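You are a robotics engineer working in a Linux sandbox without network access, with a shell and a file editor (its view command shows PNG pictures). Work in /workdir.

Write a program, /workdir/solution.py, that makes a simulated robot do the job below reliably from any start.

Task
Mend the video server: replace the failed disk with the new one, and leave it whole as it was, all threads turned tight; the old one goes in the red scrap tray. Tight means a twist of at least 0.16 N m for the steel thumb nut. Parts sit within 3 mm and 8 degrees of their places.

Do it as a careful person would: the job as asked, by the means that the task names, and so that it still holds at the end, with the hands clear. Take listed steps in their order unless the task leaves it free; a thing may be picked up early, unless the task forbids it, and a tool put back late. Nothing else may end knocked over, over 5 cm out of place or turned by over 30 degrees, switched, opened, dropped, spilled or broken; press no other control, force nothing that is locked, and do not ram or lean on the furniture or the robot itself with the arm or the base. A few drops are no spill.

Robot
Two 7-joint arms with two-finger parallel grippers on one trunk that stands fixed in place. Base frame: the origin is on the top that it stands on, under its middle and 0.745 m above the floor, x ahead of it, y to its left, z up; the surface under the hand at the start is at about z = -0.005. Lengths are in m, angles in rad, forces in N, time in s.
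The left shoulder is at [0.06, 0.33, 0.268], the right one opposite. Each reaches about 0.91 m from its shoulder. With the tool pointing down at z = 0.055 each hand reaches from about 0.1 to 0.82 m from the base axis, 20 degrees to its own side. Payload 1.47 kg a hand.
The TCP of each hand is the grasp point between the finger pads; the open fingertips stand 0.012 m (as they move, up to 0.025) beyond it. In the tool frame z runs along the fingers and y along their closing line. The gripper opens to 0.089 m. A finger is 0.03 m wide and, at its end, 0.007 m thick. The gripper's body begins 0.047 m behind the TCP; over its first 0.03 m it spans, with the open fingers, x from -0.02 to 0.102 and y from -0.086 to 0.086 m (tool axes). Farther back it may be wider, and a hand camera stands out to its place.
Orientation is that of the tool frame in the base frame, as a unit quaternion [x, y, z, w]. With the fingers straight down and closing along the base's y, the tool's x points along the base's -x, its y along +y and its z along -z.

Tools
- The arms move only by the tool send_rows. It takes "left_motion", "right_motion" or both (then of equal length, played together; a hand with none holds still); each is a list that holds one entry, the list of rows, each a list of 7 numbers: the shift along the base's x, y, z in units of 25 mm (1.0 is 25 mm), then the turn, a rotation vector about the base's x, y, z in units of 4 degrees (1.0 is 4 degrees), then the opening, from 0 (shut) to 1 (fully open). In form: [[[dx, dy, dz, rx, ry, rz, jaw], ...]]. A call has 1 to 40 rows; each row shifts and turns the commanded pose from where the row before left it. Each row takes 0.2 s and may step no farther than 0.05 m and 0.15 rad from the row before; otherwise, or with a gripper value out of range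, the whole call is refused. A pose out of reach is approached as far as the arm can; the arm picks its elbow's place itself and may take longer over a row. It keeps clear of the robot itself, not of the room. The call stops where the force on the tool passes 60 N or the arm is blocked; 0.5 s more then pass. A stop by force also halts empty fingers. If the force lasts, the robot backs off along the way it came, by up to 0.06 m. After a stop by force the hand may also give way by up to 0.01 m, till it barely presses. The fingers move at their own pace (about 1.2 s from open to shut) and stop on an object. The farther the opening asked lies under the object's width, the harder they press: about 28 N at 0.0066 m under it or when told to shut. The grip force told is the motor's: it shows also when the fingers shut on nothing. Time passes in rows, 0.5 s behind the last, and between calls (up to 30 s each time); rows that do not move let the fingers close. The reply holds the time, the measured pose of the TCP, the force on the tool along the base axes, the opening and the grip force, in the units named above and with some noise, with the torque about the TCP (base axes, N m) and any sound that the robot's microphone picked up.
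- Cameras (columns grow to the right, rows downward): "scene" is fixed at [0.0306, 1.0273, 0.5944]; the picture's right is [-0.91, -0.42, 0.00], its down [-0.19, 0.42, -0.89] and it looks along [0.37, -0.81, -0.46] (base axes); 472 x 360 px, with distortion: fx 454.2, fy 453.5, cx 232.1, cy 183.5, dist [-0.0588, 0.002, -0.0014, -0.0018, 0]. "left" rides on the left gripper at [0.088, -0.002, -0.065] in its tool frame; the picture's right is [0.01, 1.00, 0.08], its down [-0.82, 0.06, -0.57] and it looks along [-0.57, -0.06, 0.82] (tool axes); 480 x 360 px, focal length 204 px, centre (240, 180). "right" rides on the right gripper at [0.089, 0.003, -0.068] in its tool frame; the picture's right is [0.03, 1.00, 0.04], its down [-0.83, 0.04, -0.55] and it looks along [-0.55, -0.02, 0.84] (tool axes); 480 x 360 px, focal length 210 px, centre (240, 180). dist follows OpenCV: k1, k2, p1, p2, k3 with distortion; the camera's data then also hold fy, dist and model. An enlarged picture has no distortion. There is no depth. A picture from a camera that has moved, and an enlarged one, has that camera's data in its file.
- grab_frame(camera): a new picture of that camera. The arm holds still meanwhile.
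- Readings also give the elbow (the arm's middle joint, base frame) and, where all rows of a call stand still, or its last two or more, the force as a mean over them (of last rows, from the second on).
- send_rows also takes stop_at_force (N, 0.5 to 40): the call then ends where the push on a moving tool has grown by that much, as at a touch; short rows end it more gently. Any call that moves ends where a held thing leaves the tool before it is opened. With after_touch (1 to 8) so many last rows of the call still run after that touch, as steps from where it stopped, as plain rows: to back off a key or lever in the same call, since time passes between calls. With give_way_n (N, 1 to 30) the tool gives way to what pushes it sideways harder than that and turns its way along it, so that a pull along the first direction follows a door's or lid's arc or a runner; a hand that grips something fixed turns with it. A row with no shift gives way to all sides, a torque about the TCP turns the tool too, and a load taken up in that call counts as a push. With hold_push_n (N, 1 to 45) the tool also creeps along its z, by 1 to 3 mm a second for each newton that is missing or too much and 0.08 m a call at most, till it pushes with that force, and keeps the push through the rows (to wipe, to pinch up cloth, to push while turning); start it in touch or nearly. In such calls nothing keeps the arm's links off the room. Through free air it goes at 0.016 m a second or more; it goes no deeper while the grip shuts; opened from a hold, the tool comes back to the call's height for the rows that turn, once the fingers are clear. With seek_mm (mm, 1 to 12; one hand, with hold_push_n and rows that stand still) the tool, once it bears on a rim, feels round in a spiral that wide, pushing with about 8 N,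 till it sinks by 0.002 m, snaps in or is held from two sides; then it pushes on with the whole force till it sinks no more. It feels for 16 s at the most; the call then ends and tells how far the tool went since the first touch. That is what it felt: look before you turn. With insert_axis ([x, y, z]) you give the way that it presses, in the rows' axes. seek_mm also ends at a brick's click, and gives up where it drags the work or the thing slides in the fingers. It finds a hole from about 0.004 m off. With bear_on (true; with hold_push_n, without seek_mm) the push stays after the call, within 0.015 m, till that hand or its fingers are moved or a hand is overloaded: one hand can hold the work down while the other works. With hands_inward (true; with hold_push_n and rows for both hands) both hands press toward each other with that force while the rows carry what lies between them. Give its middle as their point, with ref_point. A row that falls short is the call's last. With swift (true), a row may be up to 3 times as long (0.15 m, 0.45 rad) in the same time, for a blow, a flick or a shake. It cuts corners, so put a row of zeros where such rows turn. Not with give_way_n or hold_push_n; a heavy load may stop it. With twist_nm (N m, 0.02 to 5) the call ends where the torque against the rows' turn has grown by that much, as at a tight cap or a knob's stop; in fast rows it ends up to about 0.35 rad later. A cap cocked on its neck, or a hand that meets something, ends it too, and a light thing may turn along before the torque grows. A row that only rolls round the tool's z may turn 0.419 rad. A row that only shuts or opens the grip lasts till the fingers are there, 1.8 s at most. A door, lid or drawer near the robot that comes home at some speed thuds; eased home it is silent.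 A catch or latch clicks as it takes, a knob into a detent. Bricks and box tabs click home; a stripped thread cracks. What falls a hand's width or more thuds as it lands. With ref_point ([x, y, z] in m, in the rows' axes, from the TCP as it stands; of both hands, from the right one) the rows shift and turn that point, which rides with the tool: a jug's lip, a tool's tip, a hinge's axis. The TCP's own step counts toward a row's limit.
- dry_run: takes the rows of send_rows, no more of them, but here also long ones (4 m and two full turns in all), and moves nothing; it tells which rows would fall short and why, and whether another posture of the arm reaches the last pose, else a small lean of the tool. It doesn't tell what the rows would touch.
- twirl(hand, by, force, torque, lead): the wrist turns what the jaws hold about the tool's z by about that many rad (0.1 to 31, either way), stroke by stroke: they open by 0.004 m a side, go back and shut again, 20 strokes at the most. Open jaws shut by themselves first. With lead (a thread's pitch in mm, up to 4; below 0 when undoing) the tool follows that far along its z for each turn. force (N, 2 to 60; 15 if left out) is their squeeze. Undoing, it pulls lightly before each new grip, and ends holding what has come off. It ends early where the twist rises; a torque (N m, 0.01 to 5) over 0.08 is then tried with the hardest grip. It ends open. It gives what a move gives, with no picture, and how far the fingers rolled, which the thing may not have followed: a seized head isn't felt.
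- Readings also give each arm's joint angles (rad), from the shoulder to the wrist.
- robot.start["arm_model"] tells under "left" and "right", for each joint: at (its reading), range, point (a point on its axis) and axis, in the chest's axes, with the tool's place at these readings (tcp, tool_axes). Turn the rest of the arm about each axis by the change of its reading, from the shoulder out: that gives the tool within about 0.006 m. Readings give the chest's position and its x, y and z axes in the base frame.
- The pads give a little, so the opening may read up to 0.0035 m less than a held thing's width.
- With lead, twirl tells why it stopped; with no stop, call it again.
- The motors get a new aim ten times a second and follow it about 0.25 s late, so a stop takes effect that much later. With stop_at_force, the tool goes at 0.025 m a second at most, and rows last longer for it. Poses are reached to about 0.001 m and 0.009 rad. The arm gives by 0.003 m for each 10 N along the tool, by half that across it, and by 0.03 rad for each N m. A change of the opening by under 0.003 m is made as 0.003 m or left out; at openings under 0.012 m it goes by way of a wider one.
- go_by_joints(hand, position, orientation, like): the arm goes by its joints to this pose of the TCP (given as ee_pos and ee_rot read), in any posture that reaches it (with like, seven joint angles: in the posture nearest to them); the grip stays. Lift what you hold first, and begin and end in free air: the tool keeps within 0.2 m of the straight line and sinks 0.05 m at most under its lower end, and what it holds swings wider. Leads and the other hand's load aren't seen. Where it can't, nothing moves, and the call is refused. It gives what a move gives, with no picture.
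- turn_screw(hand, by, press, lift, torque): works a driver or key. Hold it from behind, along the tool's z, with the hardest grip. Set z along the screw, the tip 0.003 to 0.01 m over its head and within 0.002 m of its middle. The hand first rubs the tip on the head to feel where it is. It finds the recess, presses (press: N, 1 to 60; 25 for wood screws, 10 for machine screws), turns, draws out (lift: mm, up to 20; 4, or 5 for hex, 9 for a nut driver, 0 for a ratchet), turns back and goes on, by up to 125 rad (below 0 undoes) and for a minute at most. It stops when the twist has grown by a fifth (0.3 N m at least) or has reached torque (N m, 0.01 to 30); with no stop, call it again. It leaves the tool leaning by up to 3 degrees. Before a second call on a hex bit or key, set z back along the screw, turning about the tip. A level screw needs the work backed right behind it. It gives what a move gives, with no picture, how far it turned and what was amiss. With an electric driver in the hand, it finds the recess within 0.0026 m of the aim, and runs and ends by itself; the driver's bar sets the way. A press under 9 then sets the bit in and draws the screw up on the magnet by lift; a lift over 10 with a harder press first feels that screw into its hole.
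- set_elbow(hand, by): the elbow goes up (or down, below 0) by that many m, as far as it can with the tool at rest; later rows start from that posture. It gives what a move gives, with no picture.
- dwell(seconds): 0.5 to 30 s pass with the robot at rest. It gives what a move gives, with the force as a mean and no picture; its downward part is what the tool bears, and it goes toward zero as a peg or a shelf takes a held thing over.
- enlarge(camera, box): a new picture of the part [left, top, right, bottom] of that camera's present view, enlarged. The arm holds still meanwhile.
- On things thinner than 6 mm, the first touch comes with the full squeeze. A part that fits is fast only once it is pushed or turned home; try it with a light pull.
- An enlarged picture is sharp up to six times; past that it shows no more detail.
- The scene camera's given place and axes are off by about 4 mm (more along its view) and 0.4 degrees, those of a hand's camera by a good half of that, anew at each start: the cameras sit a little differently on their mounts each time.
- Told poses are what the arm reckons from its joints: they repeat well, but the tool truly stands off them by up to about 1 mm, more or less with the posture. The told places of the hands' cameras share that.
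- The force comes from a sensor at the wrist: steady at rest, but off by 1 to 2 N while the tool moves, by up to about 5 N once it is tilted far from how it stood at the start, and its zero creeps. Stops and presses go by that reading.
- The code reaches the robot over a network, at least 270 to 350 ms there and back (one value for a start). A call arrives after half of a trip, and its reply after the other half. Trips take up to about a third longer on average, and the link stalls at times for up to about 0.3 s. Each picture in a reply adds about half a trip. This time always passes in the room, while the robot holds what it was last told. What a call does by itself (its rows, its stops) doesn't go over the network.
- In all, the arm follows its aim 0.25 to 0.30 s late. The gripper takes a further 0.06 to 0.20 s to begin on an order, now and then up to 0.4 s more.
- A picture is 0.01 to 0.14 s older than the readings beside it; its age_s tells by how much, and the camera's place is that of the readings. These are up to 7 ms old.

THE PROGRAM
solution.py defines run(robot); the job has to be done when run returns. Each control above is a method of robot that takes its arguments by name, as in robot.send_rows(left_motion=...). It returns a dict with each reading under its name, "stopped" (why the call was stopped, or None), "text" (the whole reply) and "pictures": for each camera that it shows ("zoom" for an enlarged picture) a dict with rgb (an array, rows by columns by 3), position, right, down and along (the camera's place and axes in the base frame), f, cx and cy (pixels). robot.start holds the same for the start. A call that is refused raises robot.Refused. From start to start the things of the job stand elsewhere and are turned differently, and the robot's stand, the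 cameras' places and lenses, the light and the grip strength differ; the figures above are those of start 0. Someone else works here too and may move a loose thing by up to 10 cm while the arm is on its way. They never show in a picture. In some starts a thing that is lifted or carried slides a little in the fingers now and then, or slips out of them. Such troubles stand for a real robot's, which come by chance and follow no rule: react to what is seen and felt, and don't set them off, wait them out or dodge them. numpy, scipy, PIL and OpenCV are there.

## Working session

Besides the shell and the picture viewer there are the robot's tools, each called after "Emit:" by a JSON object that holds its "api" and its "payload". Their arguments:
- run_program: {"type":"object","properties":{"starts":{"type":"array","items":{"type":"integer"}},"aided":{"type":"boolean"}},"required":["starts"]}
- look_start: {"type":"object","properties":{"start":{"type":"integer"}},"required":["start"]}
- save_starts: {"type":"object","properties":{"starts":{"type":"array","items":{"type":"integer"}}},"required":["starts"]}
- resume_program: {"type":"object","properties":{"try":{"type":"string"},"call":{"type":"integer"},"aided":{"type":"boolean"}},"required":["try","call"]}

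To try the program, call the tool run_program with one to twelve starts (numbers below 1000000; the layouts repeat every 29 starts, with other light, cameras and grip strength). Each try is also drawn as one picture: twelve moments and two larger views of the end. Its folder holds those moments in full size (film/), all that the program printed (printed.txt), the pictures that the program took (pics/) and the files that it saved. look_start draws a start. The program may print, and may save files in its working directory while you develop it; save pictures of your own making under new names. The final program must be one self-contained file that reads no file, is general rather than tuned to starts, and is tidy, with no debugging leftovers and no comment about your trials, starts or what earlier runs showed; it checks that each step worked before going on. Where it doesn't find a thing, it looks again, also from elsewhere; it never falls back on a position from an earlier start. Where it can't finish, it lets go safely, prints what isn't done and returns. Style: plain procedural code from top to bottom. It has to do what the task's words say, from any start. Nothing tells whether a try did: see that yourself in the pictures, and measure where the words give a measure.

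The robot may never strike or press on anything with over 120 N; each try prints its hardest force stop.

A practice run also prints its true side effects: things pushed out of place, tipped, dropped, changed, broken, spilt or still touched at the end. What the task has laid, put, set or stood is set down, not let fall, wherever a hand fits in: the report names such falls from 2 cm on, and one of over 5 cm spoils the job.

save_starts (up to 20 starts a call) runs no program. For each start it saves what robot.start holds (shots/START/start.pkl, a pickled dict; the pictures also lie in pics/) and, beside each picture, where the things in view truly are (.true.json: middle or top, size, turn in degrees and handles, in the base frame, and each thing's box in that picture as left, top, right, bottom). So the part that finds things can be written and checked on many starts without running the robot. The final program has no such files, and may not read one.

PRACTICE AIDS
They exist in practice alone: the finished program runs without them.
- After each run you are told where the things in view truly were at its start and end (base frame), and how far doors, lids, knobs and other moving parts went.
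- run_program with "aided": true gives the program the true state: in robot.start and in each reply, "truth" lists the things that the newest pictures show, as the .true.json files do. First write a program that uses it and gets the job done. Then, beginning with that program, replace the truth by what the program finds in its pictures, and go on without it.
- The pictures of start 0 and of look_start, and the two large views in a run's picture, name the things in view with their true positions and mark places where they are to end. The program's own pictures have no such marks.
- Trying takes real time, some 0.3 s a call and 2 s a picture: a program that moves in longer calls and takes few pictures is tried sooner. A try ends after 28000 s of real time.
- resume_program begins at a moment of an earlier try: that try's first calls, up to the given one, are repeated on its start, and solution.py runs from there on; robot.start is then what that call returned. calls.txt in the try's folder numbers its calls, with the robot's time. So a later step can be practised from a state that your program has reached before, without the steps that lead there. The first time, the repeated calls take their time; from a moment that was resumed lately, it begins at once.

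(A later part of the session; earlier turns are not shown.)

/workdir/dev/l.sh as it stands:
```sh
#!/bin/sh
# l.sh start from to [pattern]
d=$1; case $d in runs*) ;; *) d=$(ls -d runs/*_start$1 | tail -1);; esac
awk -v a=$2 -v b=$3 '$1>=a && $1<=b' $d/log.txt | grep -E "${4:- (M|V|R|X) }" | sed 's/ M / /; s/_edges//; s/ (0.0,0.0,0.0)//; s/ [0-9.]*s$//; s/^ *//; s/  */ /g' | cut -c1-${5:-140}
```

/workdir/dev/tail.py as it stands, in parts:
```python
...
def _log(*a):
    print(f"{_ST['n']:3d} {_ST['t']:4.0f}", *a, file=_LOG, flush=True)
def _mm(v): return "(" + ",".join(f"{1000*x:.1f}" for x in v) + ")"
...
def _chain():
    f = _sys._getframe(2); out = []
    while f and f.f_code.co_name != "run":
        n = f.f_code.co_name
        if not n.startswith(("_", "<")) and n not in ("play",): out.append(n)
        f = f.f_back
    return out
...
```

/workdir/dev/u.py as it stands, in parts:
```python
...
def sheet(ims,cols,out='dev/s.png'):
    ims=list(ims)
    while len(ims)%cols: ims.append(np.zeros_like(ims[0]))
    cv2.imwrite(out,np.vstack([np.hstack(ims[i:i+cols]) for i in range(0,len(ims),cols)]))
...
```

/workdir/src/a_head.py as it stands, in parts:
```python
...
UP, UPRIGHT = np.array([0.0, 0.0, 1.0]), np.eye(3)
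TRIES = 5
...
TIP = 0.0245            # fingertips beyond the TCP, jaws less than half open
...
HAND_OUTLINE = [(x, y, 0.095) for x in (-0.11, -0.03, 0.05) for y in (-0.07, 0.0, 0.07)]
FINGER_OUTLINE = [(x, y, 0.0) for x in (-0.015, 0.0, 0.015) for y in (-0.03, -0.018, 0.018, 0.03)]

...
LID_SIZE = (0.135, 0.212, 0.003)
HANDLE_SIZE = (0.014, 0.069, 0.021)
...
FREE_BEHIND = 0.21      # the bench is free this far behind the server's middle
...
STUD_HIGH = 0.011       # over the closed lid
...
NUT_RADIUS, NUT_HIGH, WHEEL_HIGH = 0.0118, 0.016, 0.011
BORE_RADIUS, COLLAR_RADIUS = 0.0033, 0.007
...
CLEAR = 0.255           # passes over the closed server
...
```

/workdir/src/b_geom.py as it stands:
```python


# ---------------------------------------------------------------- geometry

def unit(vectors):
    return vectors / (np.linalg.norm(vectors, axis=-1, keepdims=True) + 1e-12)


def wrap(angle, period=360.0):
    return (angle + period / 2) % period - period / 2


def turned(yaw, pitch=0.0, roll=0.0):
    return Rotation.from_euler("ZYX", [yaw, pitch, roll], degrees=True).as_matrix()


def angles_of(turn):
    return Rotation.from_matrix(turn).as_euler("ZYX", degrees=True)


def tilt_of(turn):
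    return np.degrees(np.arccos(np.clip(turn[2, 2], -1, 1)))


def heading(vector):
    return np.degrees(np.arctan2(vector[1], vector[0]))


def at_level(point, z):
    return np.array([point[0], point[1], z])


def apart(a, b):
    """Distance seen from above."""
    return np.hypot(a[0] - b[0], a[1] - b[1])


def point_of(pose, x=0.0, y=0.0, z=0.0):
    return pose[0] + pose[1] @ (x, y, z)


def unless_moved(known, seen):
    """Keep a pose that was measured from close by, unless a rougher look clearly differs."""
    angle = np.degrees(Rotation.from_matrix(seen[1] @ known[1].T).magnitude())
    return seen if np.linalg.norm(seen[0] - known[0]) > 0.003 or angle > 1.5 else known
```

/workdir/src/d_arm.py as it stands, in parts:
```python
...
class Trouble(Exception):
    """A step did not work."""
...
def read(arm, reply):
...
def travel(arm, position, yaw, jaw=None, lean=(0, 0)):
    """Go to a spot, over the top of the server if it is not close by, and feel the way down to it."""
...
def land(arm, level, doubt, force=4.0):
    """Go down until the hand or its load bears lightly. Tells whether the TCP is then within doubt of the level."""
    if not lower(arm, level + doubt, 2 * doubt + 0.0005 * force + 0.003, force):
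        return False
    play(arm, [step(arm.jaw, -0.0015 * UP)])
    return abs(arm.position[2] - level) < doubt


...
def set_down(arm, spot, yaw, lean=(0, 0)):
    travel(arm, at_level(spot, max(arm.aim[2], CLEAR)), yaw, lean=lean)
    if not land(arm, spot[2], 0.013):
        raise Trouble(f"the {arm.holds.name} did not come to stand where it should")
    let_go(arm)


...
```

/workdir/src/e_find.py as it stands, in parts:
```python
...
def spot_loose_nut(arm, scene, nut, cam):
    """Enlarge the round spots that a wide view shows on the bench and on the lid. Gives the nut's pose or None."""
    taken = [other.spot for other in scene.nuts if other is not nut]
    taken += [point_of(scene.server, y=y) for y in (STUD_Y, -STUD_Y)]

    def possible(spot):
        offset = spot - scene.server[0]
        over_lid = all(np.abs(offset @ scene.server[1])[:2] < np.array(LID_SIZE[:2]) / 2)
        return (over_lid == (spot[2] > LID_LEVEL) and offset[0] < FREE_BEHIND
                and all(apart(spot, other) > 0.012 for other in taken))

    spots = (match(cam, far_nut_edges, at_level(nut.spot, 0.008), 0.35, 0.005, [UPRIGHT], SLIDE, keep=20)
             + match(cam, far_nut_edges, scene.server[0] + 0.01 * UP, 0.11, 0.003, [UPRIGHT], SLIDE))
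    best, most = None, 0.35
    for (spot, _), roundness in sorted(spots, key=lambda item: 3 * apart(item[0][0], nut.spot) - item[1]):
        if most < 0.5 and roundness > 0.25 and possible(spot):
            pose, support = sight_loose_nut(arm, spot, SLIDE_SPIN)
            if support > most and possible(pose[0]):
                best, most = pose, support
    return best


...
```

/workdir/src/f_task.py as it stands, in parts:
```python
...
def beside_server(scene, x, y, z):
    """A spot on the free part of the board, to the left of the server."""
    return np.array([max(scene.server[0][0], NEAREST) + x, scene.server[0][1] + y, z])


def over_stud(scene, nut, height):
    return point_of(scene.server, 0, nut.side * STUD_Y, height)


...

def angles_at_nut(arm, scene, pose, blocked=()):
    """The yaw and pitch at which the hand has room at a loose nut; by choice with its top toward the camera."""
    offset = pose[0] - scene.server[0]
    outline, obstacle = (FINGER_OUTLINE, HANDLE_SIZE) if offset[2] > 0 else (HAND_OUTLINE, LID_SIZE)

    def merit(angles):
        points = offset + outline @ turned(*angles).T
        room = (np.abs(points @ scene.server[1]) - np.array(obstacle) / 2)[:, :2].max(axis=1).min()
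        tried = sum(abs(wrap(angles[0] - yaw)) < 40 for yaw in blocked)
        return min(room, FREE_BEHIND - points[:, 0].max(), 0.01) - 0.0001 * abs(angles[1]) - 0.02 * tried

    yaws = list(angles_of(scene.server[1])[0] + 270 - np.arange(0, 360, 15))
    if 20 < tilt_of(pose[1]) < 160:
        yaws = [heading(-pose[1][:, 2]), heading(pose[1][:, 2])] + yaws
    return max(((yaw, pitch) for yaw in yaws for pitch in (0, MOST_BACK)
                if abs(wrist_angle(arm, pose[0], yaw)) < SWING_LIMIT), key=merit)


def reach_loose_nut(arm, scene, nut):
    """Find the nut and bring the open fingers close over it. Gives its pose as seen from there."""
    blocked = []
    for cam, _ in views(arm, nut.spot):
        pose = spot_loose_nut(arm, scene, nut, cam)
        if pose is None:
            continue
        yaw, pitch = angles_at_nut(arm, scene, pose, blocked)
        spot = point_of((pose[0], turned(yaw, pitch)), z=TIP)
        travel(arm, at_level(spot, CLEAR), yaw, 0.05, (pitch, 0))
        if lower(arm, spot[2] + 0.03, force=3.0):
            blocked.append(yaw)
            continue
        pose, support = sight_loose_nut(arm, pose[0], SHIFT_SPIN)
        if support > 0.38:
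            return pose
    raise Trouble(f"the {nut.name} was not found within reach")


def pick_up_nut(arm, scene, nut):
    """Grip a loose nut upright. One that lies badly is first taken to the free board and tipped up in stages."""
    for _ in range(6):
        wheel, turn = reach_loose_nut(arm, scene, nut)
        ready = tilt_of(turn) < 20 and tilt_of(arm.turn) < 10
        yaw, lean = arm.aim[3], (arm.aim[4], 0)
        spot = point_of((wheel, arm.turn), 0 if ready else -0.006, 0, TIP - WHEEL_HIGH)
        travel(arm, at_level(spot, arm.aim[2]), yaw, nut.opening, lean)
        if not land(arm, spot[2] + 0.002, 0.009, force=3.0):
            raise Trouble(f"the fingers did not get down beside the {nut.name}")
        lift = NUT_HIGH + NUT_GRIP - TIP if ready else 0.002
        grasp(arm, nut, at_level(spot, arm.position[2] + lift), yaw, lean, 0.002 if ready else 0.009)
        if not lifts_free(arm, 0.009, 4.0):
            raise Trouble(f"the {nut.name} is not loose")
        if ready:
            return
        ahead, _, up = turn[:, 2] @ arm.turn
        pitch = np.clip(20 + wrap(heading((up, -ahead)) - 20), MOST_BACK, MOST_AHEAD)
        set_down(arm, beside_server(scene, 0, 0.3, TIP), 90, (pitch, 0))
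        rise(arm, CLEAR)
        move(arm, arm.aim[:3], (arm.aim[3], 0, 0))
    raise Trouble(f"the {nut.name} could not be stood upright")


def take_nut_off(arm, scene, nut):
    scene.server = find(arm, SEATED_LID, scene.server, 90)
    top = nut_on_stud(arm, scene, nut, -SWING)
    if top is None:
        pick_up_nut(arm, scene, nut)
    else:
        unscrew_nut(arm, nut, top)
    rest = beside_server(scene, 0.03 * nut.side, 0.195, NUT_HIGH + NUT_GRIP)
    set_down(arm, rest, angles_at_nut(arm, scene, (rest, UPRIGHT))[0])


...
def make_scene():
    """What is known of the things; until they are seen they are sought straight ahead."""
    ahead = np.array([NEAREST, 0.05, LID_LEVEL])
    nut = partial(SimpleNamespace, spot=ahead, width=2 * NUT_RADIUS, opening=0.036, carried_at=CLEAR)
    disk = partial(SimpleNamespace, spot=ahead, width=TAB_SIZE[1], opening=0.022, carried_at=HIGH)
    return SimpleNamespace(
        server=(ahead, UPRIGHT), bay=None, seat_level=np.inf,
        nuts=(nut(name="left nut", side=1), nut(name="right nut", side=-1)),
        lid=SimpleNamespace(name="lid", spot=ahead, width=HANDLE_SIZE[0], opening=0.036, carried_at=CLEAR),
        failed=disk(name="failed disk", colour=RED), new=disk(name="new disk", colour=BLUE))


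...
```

```bash
cd /workdir && cat > dev/e.py <<'E'
def sub(f,a,b):
    s=open(f).read(); assert s.count(a)==1,(f,a,s.count(a)); open(f,'w').write(s.replace(a,b))
def cut(f,a,z,b):
    s=open(f).read(); assert s.count(a)==1,(f,a,s.count(a)); i=s.index(a); j=s.index(z,i); open(f,'w').write(s[:i]+b+s[j:])
H,B,C,D,E_,F=['/workdir/src/'+n for n in ('a_head.py','b_geom.py','c_vision.py','d_arm.py','e_find.py','f_task.py')]
E
python3 - <<'E'
exec(open('dev/e.py').read())
sub(E_,'best, most = None, 0.35','best, most = None, 0.42')
sub(E_,'most < 0.5 and','most < 0.55 and')
sub(H,'FINGER_OUTLINE = [(x, y, 0.0) for x in (-0.015, 0.0, 0.015) for y in (-0.03, -0.018, 0.018, 0.03)]','FINGER_OUTLINE = [(x, y, -0.005) for x in np.linspace(-0.015, 0.015, 5) for y in (-0.028, -0.018, 0.018, 0.028)]')
cut(F,'def angles_at_nut','    yaws = list','''def angles_at_nut(arm, scene, nut, pose, blocked=()):
    """The yaw and pitch at which the hand has room at a loose nut; by choice with its top toward the camera."""
    blocks = [(scene.server[0] - 0.01 * UP, LID_SIZE), (scene.server[0] + HANDLE_SIZE[2] * UP, HANDLE_SIZE)]
    blocks += [(over_stud(scene, other, STUD_HIGH), [2 * BORE_RADIUS] * 3) for other in scene.nuts]
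    blocks += [(other.spot, [2 * NUT_RADIUS] * 3) for other in scene.nuts if other is not nut]

    def merit(angles):
        points = pose[0] + (HAND_OUTLINE + FINGER_OUTLINE) @ turned(*angles).T
        room = min(clearance((points - top) @ scene.server[1], size) for top, size in blocks)
        behind = scene.server[0][0] + FREE_BEHIND - points[:, 0].max()
        tried = sum(abs(wrap(angles[0] - yaw)) < 40 for yaw in blocked)
        return min(room, behind, 0.008) - 0.0002 * abs(angles[1]) - 0.02 * tried

''')
sub(B,'def unless_moved','''def clearance(points, size):
    """How far points keep from a block that reaches down from the origin; below 0 if they enter it."""
    return np.c_[np.abs(points[:, :2]) - np.array(size[:2]) / 2, points[:, 2]].max(axis=1).min()


def unless_moved''')
sub(F,'angles_at_nut(arm, scene, pose, blocked)','angles_at_nut(arm, scene, nut, pose, blocked)')
sub(F,'angles_at_nut(arm, scene, (rest','angles_at_nut(arm, scene, nut, (rest')
sub(F,'support > 0.38','support > 0.4')
cut(F,'        ready = tilt_of(turn) < 20','        lift = ','''        upright, yaw, lean = tilt_of(turn) < 20, arm.aim[3], (arm.aim[4], 0)
        spot = point_of((wheel, arm.turn), 0 if upright else -0.005, 0, TIP - WHEEL_HIGH)
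        travel(arm, at_level(spot, arm.aim[2]), yaw, nut.opening, lean)
        ready = land(arm, spot[2], 0.004, force=3.0) and upright and tilt_of(arm.turn) < 10
''')
sub(F,'''        set_down(arm, beside_server(scene, 0, 0.3, TIP), 90, (pitch, 0))''','''        travel(arm, beside_server(scene, 0, 0.3, CLEAR), 90)
        set_down(arm, at_level(arm.aim, TIP), 90, (pitch, 0))''')
sub(F,'nut = partial(SimpleNamespace, spot=ahead,','nut = partial(SimpleNamespace, spot=np.zeros(3),')
E
sed -n '/^def pick_up_nut/,/^def set_nut_on/p' src/f_task.py
cat > dev/x5.py <<'E'

import random as _rnd
_play = play
def play(arm, steps, **o):
    """Open the fingers once, part way through the carry of one thing."""
    s=_ST
    if arm.holds and arm.holds.name==s["what"] and not s.get("done") and not {"stroke","strain","set_jaw"} & set(_chain()) and s["step"] in _chain():
        steps=[list(x) for x in steps]
        for i,x in enumerate(steps):
            s["way"]-=np.linalg.norm(x[:3])
            if s["way"]<0:
                s["done"]=True; lost,arm.holds=arm.holds,None
                cutoff=steps[:i+(1 if o else 3)]
                for y in cutoff[i:]: y[6]=0.045
                _play(arm,cutoff,**o); lost.spot=arm.position; _log("X DROP",lost.name,_mm(arm.position)); print("DROP",_chain()[:2],_mm(arm.position))
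                raise Trouble(f"the {lost.name} slipped out of the fingers")
    _play(arm,steps,**o)
_job=_run
def _run(robot):
    _rnd.seed(int(robot.start["left_ee_pos"][0]*1e4)+SEED)
    what,stp,lo,hi=_rnd.choice(CASES); _ST.update(what=what,step=stp,way=_rnd.uniform(lo,hi))
    _job(robot)
E
cat > dev/x6.py <<'E'
SEED=0; TRIES=2
CASES=[("failed disk","scrap_failed_disk",0.2,0.68),("new disk","fit_new_disk",0.03,0.45)]
E
sh dev/build.sh "dev/x5.py dev/x6.py"
```

```text
def pick_up_nut(arm, scene, nut):
    """Grip a loose nut upright. One that lies badly is first taken to the free board and tipped up in stages."""
    for _ in range(6):
        wheel, turn = reach_loose_nut(arm, scene, nut)
        upright, yaw, lean = tilt_of(turn) < 20, arm.aim[3], (arm.aim[4], 0)
        spot = point_of((wheel, arm.turn), 0 if upright else -0.005, 0, TIP - WHEEL_HIGH)
        travel(arm, at_level(spot, arm.aim[2]), yaw, nut.opening, lean)
        ready = land(arm, spot[2], 0.004, force=3.0) and upright and tilt_of(arm.turn) < 10
        lift = NUT_HIGH + NUT_GRIP - TIP if ready else 0.002
        grasp(arm, nut, at_level(spot, arm.position[2] + lift), yaw, lean, 0.002 if ready else 0.009)
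        if not lifts_free(arm, 0.009, 4.0):
            raise Trouble(f"the {nut.name} is not loose")
        if ready:
            return
        ahead, _, up = turn[:, 2] @ arm.turn
        pitch = np.clip(20 + wrap(heading((up, -ahead)) - 20), MOST_BACK, MOST_AHEAD)
        travel(arm, beside_server(scene, 0, 0.3, CLEAR), 90)
        set_down(arm, at_level(arm.aim, TIP), 90, (pitch, 0))
        rise(arm, CLEAR)
        move(arm, arm.aim[:3], (arm.aim[3], 0, 0))
    raise Trouble(f"the {nut.name} could not be stood upright")


def take_nut_off(arm, scene, nut):
    scene.server = find(arm, SEATED_LID, scene.server, 90)
    top = nut_on_stud(arm, scene, nut, -SWING)
    if top is None:
        pick_up_nut(arm, scene, nut)
    else:
        unscrew_nut(arm, nut, top)
    rest = beside_server(scene, 0.03 * nut.side, 0.195, NUT_HIGH + NUT_GRIP)
    set_down(arm, rest, angles_at_nut(arm, scene, nut, (rest, UPRIGHT))[0])


def set_nut_on_stud(arm, scene, nut):
1228 solution.py
unused: []
long lines: []
mock: 228 calls 575s: The server is mended.
mock faults ok
```

Emit:
{"api": "run_program", "payload": {"starts": [1,2,3,19,22,24,26,27,28,40], "aided": true}}

```text
start 1: the program ran to its end; ended at 426 s after 152 calls; force stops 0; side effects: nvr failed was dropped, not set down; picture: runs/024_start1/film.png
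truly, at the start (base frame, m): server lid middle [0.377, 0.136, 0.202], turned -98.0 degrees; new disk middle [0.352, -0.056, 0.09], turned 85.0 degrees; steel thumb nut middle [0.391, 0.229, 0.201], turned -98.0 degrees; steel thumb nut middle [0.364, 0.043, 0.201], turned -98.0 degrees; red scrap tray top [0.34, -0.2, 0.009], turned 88.0 degrees; video server middle [0.377, 0.136, 0.105], turned -98.0 degrees; grey kitting board middle [0.367, 0.134, 0.02], turned -95.0 degrees; red scrap tray middle [0.34, -0.2, 0.022], turned 88.0 degrees
truly, at the end (base frame, m): server lid middle [0.378, 0.471, 0.017], turned -90.0 degrees; server disk middle [0.384, 0.19, 0.102], turned -98.0 degrees; server disk middle [0.379, 0.154, 0.102], turned -98.0 degrees; new disk middle [0.352, -0.056, 0.09], turned 85.0 degrees; server disk middle [0.368, 0.083, 0.102], turned -98.0 degrees; steel thumb nut middle [0.408, 0.331, 0.013], turned -33.0 degrees; steel thumb nut middle [0.348, 0.332, 0.013], turned -6.0 degrees; failed disk middle [0.306, -0.221, 0.039], turned 95.0 degrees; red scrap tray top [0.346, -0.229, 0.009], turned 95.0 degrees; red scrap tray middle [0.346, -0.229, 0.022], turned 95.0 degrees; teal t-shirt middle [0.502, -0.485, 0.04], its own corners (two of the hem, then the upper outer ends) [[0.491, -0.613, 0.001], [0.481, -0.471, 0.0], [0.621, -0.594, 0.0], [0.436, -0.555, 0.0]], the middle of its top edge [0.545, -0.355, 0.004], 13% lying open; grey tote middle [0.523, -0.486, 0.039], turned -5.0 degrees; video server middle [0.376, 0.136, 0.105], turned -98.0 degrees; server leaflet middle [0.692, 0.445, 0.128], turned -94.0 degrees
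DROP ['move', 'travel'] (347.3,-156.1,389.8)
scrapping the failed disk: the failed disk slipped out of the fingers
scrapping the failed disk: the disk was not found
Not done: scrapping the failed disk, fitting the new disk, parking the right hand, putting on the lid, screwing on the right nut, screwing on the left nut

start 2: the program ran to its end; ended at 428 s after 156 calls; force stops 0; side effects: nvr failed was dropped, not set down; picture: runs/024_start2/film.png
truly, at the start (base frame, m): server lid middle [0.325, 0.114, 0.203], turned -86.0 degrees; new disk middle [0.32, -0.104, 0.091], turned 90.0 degrees; steel thumb nut middle [0.319, 0.208, 0.202], turned -86.0 degrees; steel thumb nut middle [0.331, 0.02, 0.202], turned -86.0 degrees; red scrap tray top [0.309, -0.252, 0.01], turned 90.0 degrees; video server middle [0.325, 0.114, 0.106], turned -86.0 degrees; grey kitting board middle [0.32, 0.086, 0.021], turned -90.0 degrees; red scrap tray middle [0.309, -0.252, 0.023], turned 90.0 degrees
truly, at the end (base frame, m): server lid middle [0.336, 0.449, 0.018], turned -90.0 degrees; server disk middle [0.321, 0.168, 0.103], turned -86.0 degrees; server disk middle [0.324, 0.132, 0.103], turned -86.0 degrees; new disk middle [0.32, -0.107, 0.091], turned 90.0 degrees; server disk middle [0.328, 0.06, 0.103], turned -86.0 degrees; steel thumb nut middle [0.366, 0.309, 0.014], turned -1.0 degrees; steel thumb nut middle [0.306, 0.309, 0.014], turned 22.0 degrees; failed disk middle [0.328, -0.046, 0.202], turned 105.0 degrees; red scrap tray top [0.309, -0.252, 0.01], turned 90.0 degrees; red scrap tray middle [0.309, -0.252, 0.023], turned 90.0 degrees; server leaflet middle [0.611, 0.448, 0.129], turned -89.0 degrees; teal t-shirt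 middle [0.506, -0.519, 0.041], its own corners (two of the hem, then the upper outer ends) [[0.505, -0.647, 0.002], [0.483, -0.507, 0.001], [0.632, -0.618, 0.001], [0.445, -0.595, 0.001]], the middle of its top edge [0.537, -0.386, 0.004], 13% lying open; grey tote middle [0.526, -0.518, 0.039], turned 0.0 degrees; video server middle [0.325, 0.114, 0.106], turned -86.0 degrees
DROP ['move', 'travel'] (320.2,-20.8,389.7)
scrapping the failed disk: the failed disk slipped out of the fingers
scrapping the failed disk: the disk was not found
Not done: scrapping the failed disk, fitting the new disk, parking the right hand, putting on the lid, screwing on the right nut, screwing on the left nut

start 3: the program ran to its end; ended at 1033 s after 349 calls; force stops 0; side effects: none; picture: runs/024_start3/film.png
truly, at the start (base frame, m): server lid middle [0.335, 0.076, 0.204], turned -83.0 degrees; new disk middle [0.346, -0.143, 0.092], turned 93.0 degrees; steel thumb nut middle [0.323, 0.169, 0.203], turned -83.0 degrees; steel thumb nut middle [0.347, -0.017, 0.203], turned -83.0 degrees; red scrap tray top [0.361, -0.269, 0.012], turned 95.0 degrees; video server middle [0.335, 0.076, 0.107], turned -83.0 degrees; red scrap tray middle [0.361, -0.269, 0.026], turned 95.0 degrees; brass thumb nut middle [0.425, -0.234, 0.745], turned -87.0 degrees; relay middle [0.422, -0.164, 0.751], turned -87.0 degrees; green kitting board middle [0.522, 0.056, 0.737], turned -87.0 degrees; grey kitting board middle [0.337, 0.047, 0.022], turned -87.0 degrees; battery strap middle [0.5, -0.236, 0.749], turned -87.0 degrees
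truly, at the end (base frame, m): server lid middle [0.336, 0.077, 0.204], turned -83.0 degrees; steel thumb nut middle [0.323, 0.169, 0.203], turned -13.0 degrees; steel thumb nut middle [0.347, -0.017, 0.203], turned -12.0 degrees; failed disk middle [0.362, -0.272, 0.096], turned -85.0 degrees; red scrap tray top [0.361, -0.269, 0.012], turned 95.0 degrees; red scrap tray middle [0.361, -0.269, 0.026], turned 95.0 degrees; server leaflet middle [0.614, 0.39, 0.13], turned -87.0 degrees; teal t-shirt middle [0.55, -0.549, 0.042], its own corners (two of the hem, then the upper outer ends) [[0.555, -0.678, 0.003], [0.526, -0.539, 0.003], [0.681, -0.642, 0.003], [0.492, -0.628, 0.003]], the middle of its top edge [0.575, -0.415, 0.006], 13% lying open; brass thumb nut middle [0.425, -0.234, 0.745], turned -87.0 degrees
DROP ['move', 'rise'] (345.9,-142.6,318.4)
fitting the new disk: the new disk slipped out of the fingers
screwing on the left nut: the left nut did not go onto its stud
The server is mended.

start 19: the program ran to its end; ended at 432 s after 152 calls; force stops 0; side effects: nvr failed was dropped, not set down; picture: runs/024_start19/film.png
truly, at the start (base frame, m): server lid middle [0.342, 0.134, 0.2], turned -83.0 degrees; new disk middle [0.338, -0.064, 0.087], turned 91.0 degrees; steel thumb nut middle [0.331, 0.228, 0.199], turned -83.0 degrees; steel thumb nut middle [0.354, 0.041, 0.199], turned -83.0 degrees; red scrap tray top [0.338, -0.217, 0.007], turned 90.0 degrees; video server middle [0.342, 0.134, 0.102], turned -83.0 degrees; red scrap tray middle [0.338, -0.217, 0.02], turned 90.0 degrees; grey kitting board middle [0.336, 0.126, 0.018], turned -89.0 degrees
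truly, at the end (base frame, m): server lid middle [0.343, 0.47, 0.015], turned -90.0 degrees; server disk middle [0.336, 0.188, 0.099], turned -83.0 degrees; server disk middle [0.34, 0.152, 0.099], turned -83.0 degrees; new disk middle [0.338, -0.064, 0.087], turned 91.0 degrees; server disk middle [0.349, 0.081, 0.099], turned -83.0 degrees; steel thumb nut middle [0.373, 0.329, 0.011], turned -107.0 degrees; steel thumb nut middle [0.312, 0.331, 0.011], turned 25.0 degrees; failed disk middle [0.356, -0.209, 0.037], turned 90.0 degrees; red scrap tray top [0.336, -0.225, 0.007], turned 90.0 degrees; red scrap tray middle [0.336, -0.225, 0.02], turned 90.0 degrees; teal t-shirt middle [0.528, -0.477, 0.037], its own corners (two of the hem, then the upper outer ends) [[0.529, -0.605, -0.002], [0.505, -0.465, -0.002], [0.656, -0.574, -0.002], [0.468, -0.553, -0.002]], the middle of its top edge [0.558, -0.344, 0.001], 13% lying open; server leaflet middle [0.617, 0.427, 0.125], turned -91.0 degrees; grey tote middle [0.549, -0.476, 0.036], turned 1.0 degrees; video server middle [0.342, 0.134, 0.102], turned -83.0 degrees
DROP ['move', 'travel'] (339.0,-146.4,389.9)
scrapping the failed disk: the failed disk slipped out of the fingers
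scrapping the failed disk: the fingers did not feel a surface where it should be
Not done: scrapping the failed disk, fitting the new disk, parking the right hand, putting on the lid, screwing on the right nut, screwing on the left nut

start 22: the program ran to its end; ended at 991 s after 360 calls; force stops 0; side effects: none; picture: runs/024_start22/film.png
truly, at the start (base frame, m): server lid middle [0.366, 0.103, 0.202], turned -87.0 degrees; new disk middle [0.375, -0.087, 0.089], turned 93.0 degrees; steel thumb nut middle [0.361, 0.197, 0.201], turned -87.0 degrees; steel thumb nut middle [0.37, 0.009, 0.2], turned -87.0 degrees; red scrap tray top [0.4, -0.223, 0.009], turned 99.0 degrees; video server middle [0.366, 0.103, 0.104], turned -87.0 degrees; grey kitting board middle [0.366, 0.103, 0.02], turned -87.0 degrees; red scrap tray middle [0.4, -0.223, 0.023], turned 99.0 degrees
truly, at the end (base frame, m): server lid middle [0.367, 0.104, 0.201], turned -87.0 degrees; steel thumb nut middle [0.361, 0.197, 0.2], turned -26.0 degrees; steel thumb nut middle [0.371, 0.009, 0.2], turned -30.0 degrees; failed disk middle [0.401, -0.224, 0.093], turned -81.0 degrees; red scrap tray top [0.4, -0.223, 0.009], turned 99.0 degrees; red scrap tray middle [0.4, -0.223, 0.023], turned 99.0 degrees; server leaflet middle [0.643, 0.468, 0.127], turned -89.0 degrees; teal t-shirt middle [0.58, -0.492, 0.039], its own corners (two of the hem, then the upper outer ends) [[0.586, -0.621, 0.0], [0.557, -0.482, 0.0], [0.712, -0.585, 0.0], [0.523, -0.571, 0.0]], the middle of its top edge [0.605, -0.358, 0.003], 13% lying open
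taking off the left nut: the left nut slipped out of the fingers
DROP ['lower', 'land'] (367.0,84.4,346.5)
fitting the new disk: the new disk slipped out of the fingers
screwing on the right nut: the right nut slid in the fingers
The server is mended.

start 24: the program ran to its end; ended at 425 s after 152 calls; force stops 0; side effects: nvr failed was dropped, not set down; picture: runs/024_start24/film.png
truly, at the start (base frame, m): server lid middle [0.34, 0.123, 0.203], turned -87.0 degrees; new disk middle [0.327, -0.071, 0.091], turned 89.0 degrees; steel thumb nut middle [0.335, 0.217, 0.202], turned -87.0 degrees; steel thumb nut middle [0.344, 0.03, 0.202], turned -87.0 degrees; red scrap tray top [0.323, -0.206, 0.01], turned 93.0 degrees; video server middle [0.34, 0.123, 0.106], turned -87.0 degrees; relay middle [0.402, -0.098, 0.75], turned -91.0 degrees; brass thumb nut middle [0.4, -0.168, 0.744], turned -91.0 degrees; battery strap middle [0.475, -0.174, 0.748], turned -91.0 degrees; green kitting board middle [0.517, 0.115, 0.736], turned -91.0 degrees; steel power box middle [0.517, 0.115, 0.774], turned -91.0 degrees; server leaflet middle [0.621, 0.416, 0.129], turned -90.0 degrees; grey kitting board middle [0.332, 0.119, 0.021], turned -91.0 degrees; red scrap tray middle [0.323, -0.206, 0.022], turned 93.0 degrees; stand-by battery middle [0.57, -0.157, 0.762], turned -91.0 degrees
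truly, at the end (base frame, m): server lid middle [0.34, 0.46, 0.018], turned -90.0 degrees; server disk middle [0.337, 0.177, 0.103], turned -87.0 degrees; server disk middle [0.339, 0.141, 0.103], turned -87.0 degrees; new disk middle [0.327, -0.071, 0.09], turned 89.0 degrees; server disk middle [0.342, 0.07, 0.103], turned -87.0 degrees; steel thumb nut middle [0.37, 0.319, 0.014], turned -5.0 degrees; steel thumb nut middle [0.31, 0.318, 0.014], turned 19.0 degrees; failed disk middle [0.18, 0.073, 0.019], turned 175.0 degrees; red scrap tray top [0.323, -0.206, 0.01], turned 93.0 degrees; red scrap tray middle [0.323, -0.206, 0.022], turned 93.0 degrees; teal t-shirt middle [0.501, -0.491, 0.041], its own corners (two of the hem, then the upper outer ends) [[0.497, -0.619, 0.001], [0.479, -0.478, 0.001], [0.625, -0.593, 0.001], [0.439, -0.565, 0.001]], the middle of its top edge [0.536, -0.359, 0.004], 13% lying open; server leaflet middle [0.621, 0.416, 0.129], turned -90.0 degrees; grey tote middle [0.522, -0.491, 0.038], turned -1.0 degrees; video server middle [0.34, 0.123, 0.105], turned -87.0 degrees
DROP ['move', 'travel'] (331.3,-84.8,389.9)
scrapping the failed disk: the failed disk slipped out of the fingers
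scrapping the failed disk: the disk was not found
Not done: scrapping the failed disk, fitting the new disk, parking the right hand, putting on the lid, screwing on the right nut, screwing on the left nut

start 26: the program ran to its end; ended at 475 s after 173 calls; force stops 0; side effects: none; picture: runs/024_start26/film.png
truly, at the start (base frame, m): server lid middle [0.376, 0.094, 0.205], turned -94.0 degrees; new disk middle [0.342, -0.087, 0.092], turned 85.0 degrees; steel thumb nut middle [0.383, 0.187, 0.203], turned -94.0 degrees; steel thumb nut middle [0.37, 0.0, 0.203], turned -94.0 degrees; red scrap tray top [0.341, -0.23, 0.012], turned 87.0 degrees; video server middle [0.376, 0.094, 0.107], turned -94.0 degrees; grey kitting board middle [0.36, 0.102, 0.023], turned -95.0 degrees; red scrap tray middle [0.341, -0.23, 0.025], turned 87.0 degrees
truly, at the end (base frame, m): server lid middle [0.377, 0.429, 0.02], turned -90.0 degrees; server disk middle [0.381, 0.148, 0.104], turned -94.0 degrees; server disk middle [0.378, 0.112, 0.104], turned -94.0 degrees; new disk middle [0.375, 0.077, 0.105], turned -94.0 degrees; server disk middle [0.372, 0.041, 0.104], turned -94.0 degrees; steel thumb nut middle [0.406, 0.289, 0.016], turned -19.0 degrees; steel thumb nut middle [0.346, 0.288, 0.016], turned 4.0 degrees; failed disk middle [0.34, -0.23, 0.096], turned -94.0 degrees; red scrap tray top [0.341, -0.23, 0.012], turned 87.0 degrees; red scrap tray middle [0.341, -0.23, 0.025], turned 87.0 degrees; teal t-shirt middle [0.487, -0.518, 0.042], its own corners (two of the hem, then the upper outer ends) [[0.474, -0.646, 0.003], [0.465, -0.504, 0.003], [0.603, -0.628, 0.002], [0.419, -0.587, 0.002]], the middle of its top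 edge [0.531, -0.389, 0.006], 13% lying open; grey tote middle [0.507, -0.519, 0.039], turned -5.0 degrees; server leaflet middle [0.672, 0.405, 0.13], turned -96.0 degrees
DROP ['move', 'bring'] (376.1,75.1,365.7)
fitting the new disk: the new disk slipped out of the fingers
fitting the new disk: the right hand did not get where it was sent
Not done: fitting the new disk, parking the right hand, putting on the lid, screwing on the right nut, screwing on the left nut

start 27: the program ran to its end; ended at 480 s after 185 calls; force stops 0; side effects: nvr failed was dropped, not set down; picture: runs/024_start27/film.png
truly, at the start (base frame, m): server lid middle [0.354, 0.067, 0.202], turned -102.0 degrees; new disk middle [0.329, -0.126, 0.089], turned 86.0 degrees; steel thumb nut middle [0.374, 0.159, 0.201], turned -102.0 degrees; steel thumb nut middle [0.333, -0.025, 0.201], turned -102.0 degrees; red scrap tray top [0.311, -0.282, 0.009], turned -91.0 degrees; video server middle [0.354, 0.067, 0.104], turned -102.0 degrees; red scrap tray middle [0.311, -0.282, 0.022], turned -91.0 degrees; grey kitting board middle [0.344, 0.064, 0.02], turned -94.0 degrees
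truly, at the end (base frame, m): server lid middle [0.352, 0.401, 0.017], turned -90.0 degrees; server disk middle [0.365, 0.121, 0.101], turned -102.0 degrees; server disk middle [0.358, 0.086, 0.101], turned -102.0 degrees; new disk middle [0.329, -0.125, 0.089], turned 86.0 degrees; server disk middle [0.343, 0.016, 0.101], turned -102.0 degrees; steel thumb nut middle [0.383, 0.262, 0.013], turned -148.0 degrees; steel thumb nut middle [0.323, 0.261, 0.013], turned -6.0 degrees; failed disk middle [0.365, -0.066, 0.089], turned -110.0 degrees; red scrap tray top [0.311, -0.282, 0.009], turned -91.0 degrees; red scrap tray middle [0.311, -0.282, 0.022], turned -91.0 degrees; teal t-shirt middle [0.481, -0.554, 0.04], its own corners (two of the hem, then the upper outer ends) [[0.471, -0.683, 0.001], [0.459, -0.541, 0.0], [0.6, -0.663, 0.0], [0.415, -0.625, 0.0]], the middle of its top edge [0.523, -0.425, 0.003], 13% lying open; grey tote middle [0.502, -0.555, 0.041], turned -4.0 degrees; server leaflet middle [0.663, 0.339, 0.127], turned -95.0 degrees
taking off the left nut: the left nut slipped out of the fingers
scrapping the failed disk: the failed disk slipped out of the fingers
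DROP ['move', 'travel'] (330.3,-117.2,389.7)
scrapping the failed disk: the failed disk slipped out of the fingers
Not done: scrapping the failed disk, fitting the new disk, parking the right hand, putting on the lid, screwing on the right nut, screwing on the left nut

start 28: the program ran to its end; ended at 912 s after 324 calls; force stops 0; side effects: none; picture: runs/024_start28/film.png
truly, at the start (base frame, m): server lid middle [0.325, 0.097, 0.199], turned -82.0 degrees; new disk middle [0.351, -0.078, 0.087], turned 94.0 degrees; steel thumb nut middle [0.312, 0.19, 0.198], turned -82.0 degrees; steel thumb nut middle [0.337, 0.004, 0.198], turned -82.0 degrees; red scrap tray top [0.368, -0.234, 0.006], turned 93.0 degrees; video server middle [0.325, 0.097, 0.102], turned -82.0 degrees; grey kitting board middle [0.339, 0.112, 0.017], turned -86.0 degrees
truly, at the end (base frame, m): server lid middle [0.327, 0.098, 0.199], turned -82.0 degrees; steel thumb nut middle [0.315, 0.19, 0.198], turned -5.0 degrees; failed disk middle [0.368, -0.233, 0.091], turned -87.0 degrees; red scrap tray top [0.368, -0.234, 0.006], turned 93.0 degrees; red scrap tray middle [0.368, -0.234, 0.02], turned 93.0 degrees; server leaflet middle [0.604, 0.475, 0.125], turned -89.0 degrees; teal t-shirt middle [0.56, -0.481, 0.037], its own corners (two of the hem, then the upper outer ends) [[0.567, -0.61, -0.002], [0.537, -0.471, -0.003], [0.692, -0.572, -0.003], [0.504, -0.56, -0.003]], the middle of its top edge [0.584, -0.347, 0.001], 13% lying open; grey tote middle [0.581, -0.479, 0.035], turned 4.0 degrees
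DROP ['move', 'rise'] (351.0,-77.6,294.8)
fitting the new disk: the new disk slipped out of the fingers
The server is mended.

start 40: the program ran to its end; ended at 484 s after 179 calls; force stops 0; side effects: none; picture: runs/024_start40/film.png
truly, at the start (base frame, m): server lid middle [0.4, 0.125, 0.198], turned -102.0 degrees; new disk middle [0.379, -0.069, 0.086], turned 87.0 degrees; steel thumb nut middle [0.419, 0.217, 0.197], turned -102.0 degrees; steel thumb nut middle [0.381, 0.033, 0.197], turned -102.0 degrees; red scrap tray top [0.384, -0.204, 0.005], turned 85.0 degrees; video server middle [0.4, 0.125, 0.101], turned -102.0 degrees; relay middle [0.452, -0.099, 0.745], turned -93.0 degrees; brass thumb nut middle [0.448, -0.169, 0.739], turned -93.0 degrees; grey kitting board middle [0.39, 0.12, 0.016], turned -93.0 degrees; green kitting board middle [0.575, 0.109, 0.731], turned -93.0 degrees; steel power box middle [0.575, 0.109, 0.769], turned -93.0 degrees; terminal block middle [0.487, 0.315, 0.744], turned -93.0 degrees; red scrap tray middle [0.384, -0.204, 0.02], turned 85.0 degrees; terminal block middle [0.489, 0.352, 0.744], turned -93.0 degrees; terminal block middle [0.492, 0.389, 0.744], turned -93.0 degrees
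truly, at the end (base frame, m): server lid middle [0.401, 0.46, 0.013], turned -90.0 degrees; server disk middle [0.411, 0.178, 0.098], turned -101.0 degrees; server disk middle [0.404, 0.143, 0.098], turned -101.0 degrees; new disk middle [0.459, -0.085, 0.053], turned -3.0 degrees; server disk middle [0.39, 0.073, 0.098], turned -101.0 degrees; steel thumb nut middle [0.431, 0.319, 0.009], turned -38.0 degrees; steel thumb nut middle [0.371, 0.32, 0.009], turned -15.0 degrees; failed disk middle [0.384, -0.204, 0.09], turned -95.0 degrees; red scrap tray top [0.384, -0.204, 0.005], turned 85.0 degrees; red scrap tray middle [0.384, -0.204, 0.02], turned 85.0 degrees; teal t-shirt middle [0.538, -0.495, 0.036], its own corners (two of the hem, then the upper outer ends) [[0.529, -0.624, -0.003], [0.516, -0.482, -0.004], [0.658, -0.602, -0.004], [0.473, -0.567, -0.004]], the middle of its top edge [0.577, -0.365, 0.0], 13% lying open; grey tote middle [0.559, -0.496, 0.036], turned -3.0 degrees; video server middle [0.401, 0.126, 0.101], turned -101.0 degrees; server leaflet middle [0.693, 0.435, 0.124], turned -93.0 degrees
DROP ['move', 'travel'] (385.2,-13.4,390.2)
fitting the new disk: the new disk slipped out of the fingers
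fitting the new disk: the disk was not found
Not done: fitting the new disk, parking the right hand, putting on the lid, screwing on the right nut, screwing on the left nut
```

```bash
cd /workdir && for f in $(grep -l "left the to" runs/024*/log.txt); do echo $f; grep " M " $f | grep -B1 "left the to" | cut -c1-130; done; echo 3; n=$(grep -m1 "did not go onto" runs/024_start3/log.txt | awk '{print $1}'); sh dev/l.sh 3 $((n-11)) $((n+4)) " (M|V|X) "; echo 26; sh dev/l.sh 26 160 171 " (M|V|X|R) |TRUTH new"; python3 - <<'E'
import sys; sys.path.insert(0,'dev')
from v import *
ims=[]
for s in (1,2,19,24,27,40):
    r=f'runs/024_start{s}'; fs=[f for f in sorted(glob.glob(r+'/pics/*_right.png'),key=lambda f:int(f.split('/')[-1].split('_')[0]))]
    f=fs[-5] if s in(1,2,24,40) else fs[-1]
    if s==27: f=sorted(glob.glob(r+'/film/*'))[-1]
    im=cv2.resize(cv2.imread(f),(480,360)); im=im[::-1,::-1].copy() if s!=27 else im; cv2.putText(im,str(s),(5,25),0,0.8,(0,255,255),2); ims.append(im)
sheet(ims,3)
E
```

```text
runs/024_start22/log.txt
 71  184 M l move<travel (395.6,298.7,254.9) (273.3,-0.3,0.2) F(0.0,-0.3,-0.4) T0.00 w24.0 
 72  192 M l lower<land (394.5,298.5,61.0) (273.3,-0.2,0.1) F(-0.1,0.1,0.5) T0.00 w0.0 stopped in row 11 (left hand): the held thi
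runs/024_start27/log.txt
 70  176 M l move<rise (372.9,158.9,255.5) (276.5,-0.2,0.1) F(-0.1,0.1,-0.4) T0.00 w22.8 
 71  177 M l move<travel (374.3,164.7,254.8) (275.5,-0.2,0.1) F(0.0,-0.2,-0.5) T0.01 w0.0 stopped in row 1 (left hand): the held t
--
162  438 M r strain<scrap_failed_disk (351.3,50.4,194.8) (168.1,-0.1,0.4) F(-0.2,-1.3,-8.2) T-0.06 w12.0 heard: pop
163  440 M r move<rise (351.3,51.4,271.6) (168.2,0.1,-0.1) F(0.2,-0.2,-0.2) T0.00 w0.0 stopped in row 4 (right hand): the held thi
3
280 775 l set_jaw<grasp (365.7,270.3,29.7) (277.5,0.0,-0.5) F(-0.3,-0.7,-0.3) T0.03 w24.2 
281 777 l lifts_free<pick_up_nut (366.2,270.7,38.7) (277.5,0.0,-0.5) F(-0.2,-0.4,-0.9) T0.02 w24.2 
282 777 V bore (366.1,271.0,25.7) d(-0.1,0.3,0.0) (0.92,0.92,0.92,0.92)
283 781 l move<rise (365.2,271.0,255.3) (277.5,-0.0,-0.6) F(-0.2,-0.6,-0.9) T0.02 w24.2 
284 783 l move<travel (324.4,169.7,255.4) (274.0,-0.2,-0.6) F(0.0,-0.2,-0.9) T0.01 w24.2 
285 783 V stud (323.3,168.3,199.0) d(-1.0,-1.3,0.0) (0.77,0.77,0.38,0.21)
286 783 V bore (324.3,170.3,242.8) d(-0.1,0.2,0.0) (0.94,0.94,0.94,0.94)
287 786 l move<bring (323.9,167.7,232.0) (273.9,-0.2,-0.6) F(-0.3,-0.4,-0.6) T0.02 w24.2 
288 787 l lower<land (324.4,168.1,227.8) (274.0,-0.6,-0.8) F(-0.7,-0.2,-0.1) T0.02 w24.2 STOP 4 
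289 788 l land<set_nut_on_stud (324.0,167.9,227.6) (274.0,-0.5,-0.9) F(-0.5,1.9,1.7) T0.01 w24.2 
290 790 l lower<land (323.5,168.5,226.6) (274.0,-0.4,-0.9) F(-0.6,0.3,-0.5) T0.02 w24.2 STOP 4 
291 791 l land<set_nut_on_stud (323.8,168.3,225.4) (274.0,-0.3,-1.0) F(-2.4,1.8,-0.2) T0.03 w23.8 
291 791 X TROUBLE the left nut did not go onto its stud
292 792 l move<rise (324.0,168.1,256.2) (274.0,-0.5,-0.9) F(0.0,-0.3,-1.1) T0.02 w23.8 
293 794 l move<back_off (366.0,271.3,255.1) (277.3,-0.2,-0.6) F(-0.4,-0.6,-1.0) T0.02 w23.8 
294 804 l lower<back_off (366.5,270.8,29.8) (277.4,-0.2,-0.6) F(-0.1,-0.4,-0.7) T0.02 w23.8 
295 806 l set_jaw<let_go (366.5,270.8,29.8) (277.4,-0.2,-0.6) F(-0.4,-0.3,-0.3) T0.02 w35.5 
26
160 451 r move<rise (343.1,-86.8,389.7) (173.5,-0.2,-0.1) F(0.0,0.0,-7.1) T0.00 w11.9 
161 456 r move<travel (377.0,75.0,390.5) (355.6,-0.0,-0.2) F(-0.2,0.0,-6.8) T0.01 w11.9 
162 456 TRUTH new disk [0.376, 0.075, 0.307] -94.0 1
162 456 V partial (379.5,94.6,188.0) d(1.6,1.6,0.0) (-4.4,0.0,0.0) (0.63,0.63,0.63,0.35)
163 456 TRUTH new disk [0.376, 0.075, 0.307] -94.0 1
163 456 V held_disk (377.2,74.8,362.1) d(0.6,-0.2,-0.1) (-4.7,0.6,0.1) (0.81,0.80,0.46,0.28)
164 459 r move<bring (376.1,75.1,365.7) (355.5,-0.1,-0.1) F(-0.3,0.4,-0.9) T0.02 w44.7 
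164 459 X DROP new disk (376.1,75.1,365.7)
164 459 X TROUBLE the new disk slipped out of the fingers
165 463 r move<travel (380.8,123.4,287.8) (265.5,-0.4,-0.1) F(0.0,-0.1,-0.7) T0.02 w88.7 
166 463 TRUTH new disk [0.387, 0.075, 0.198] -94.0 11
166 463 V partial (378.0,93.1,188.0) d(0.0,0.1,0.0) (-4.3,0.0,0.0) (0.54,0.34,0.31,0.28)
167 463 TRUTH new disk [0.387, 0.075, 0.198] -94.0 11
168 467 r move<travel (375.2,85.1,262.5) (175.9,0.1,-1.6) F(3.1,18.8,5.2) T-0.05 w0.0 
169 468 r move<travel (374.2,80.2,263.4) (175.9,0.5,-0.7) F(2.1,25.6,16.4) T-0.10 w0.0 
170 470 r move<travel (374.1,80.5,262.3) (176.1,0.5,-1.2) F(-2.9,29.7,26.6) T-0.19 w0.0 
170 470 X TROUBLE the right hand did not get where it was sent
171 471 l move<travel (319.9,479.5,329.8) (270.2,-0.1,-0.1) F(-0.8,0.4,0.0) T0.00 w35.7 
```

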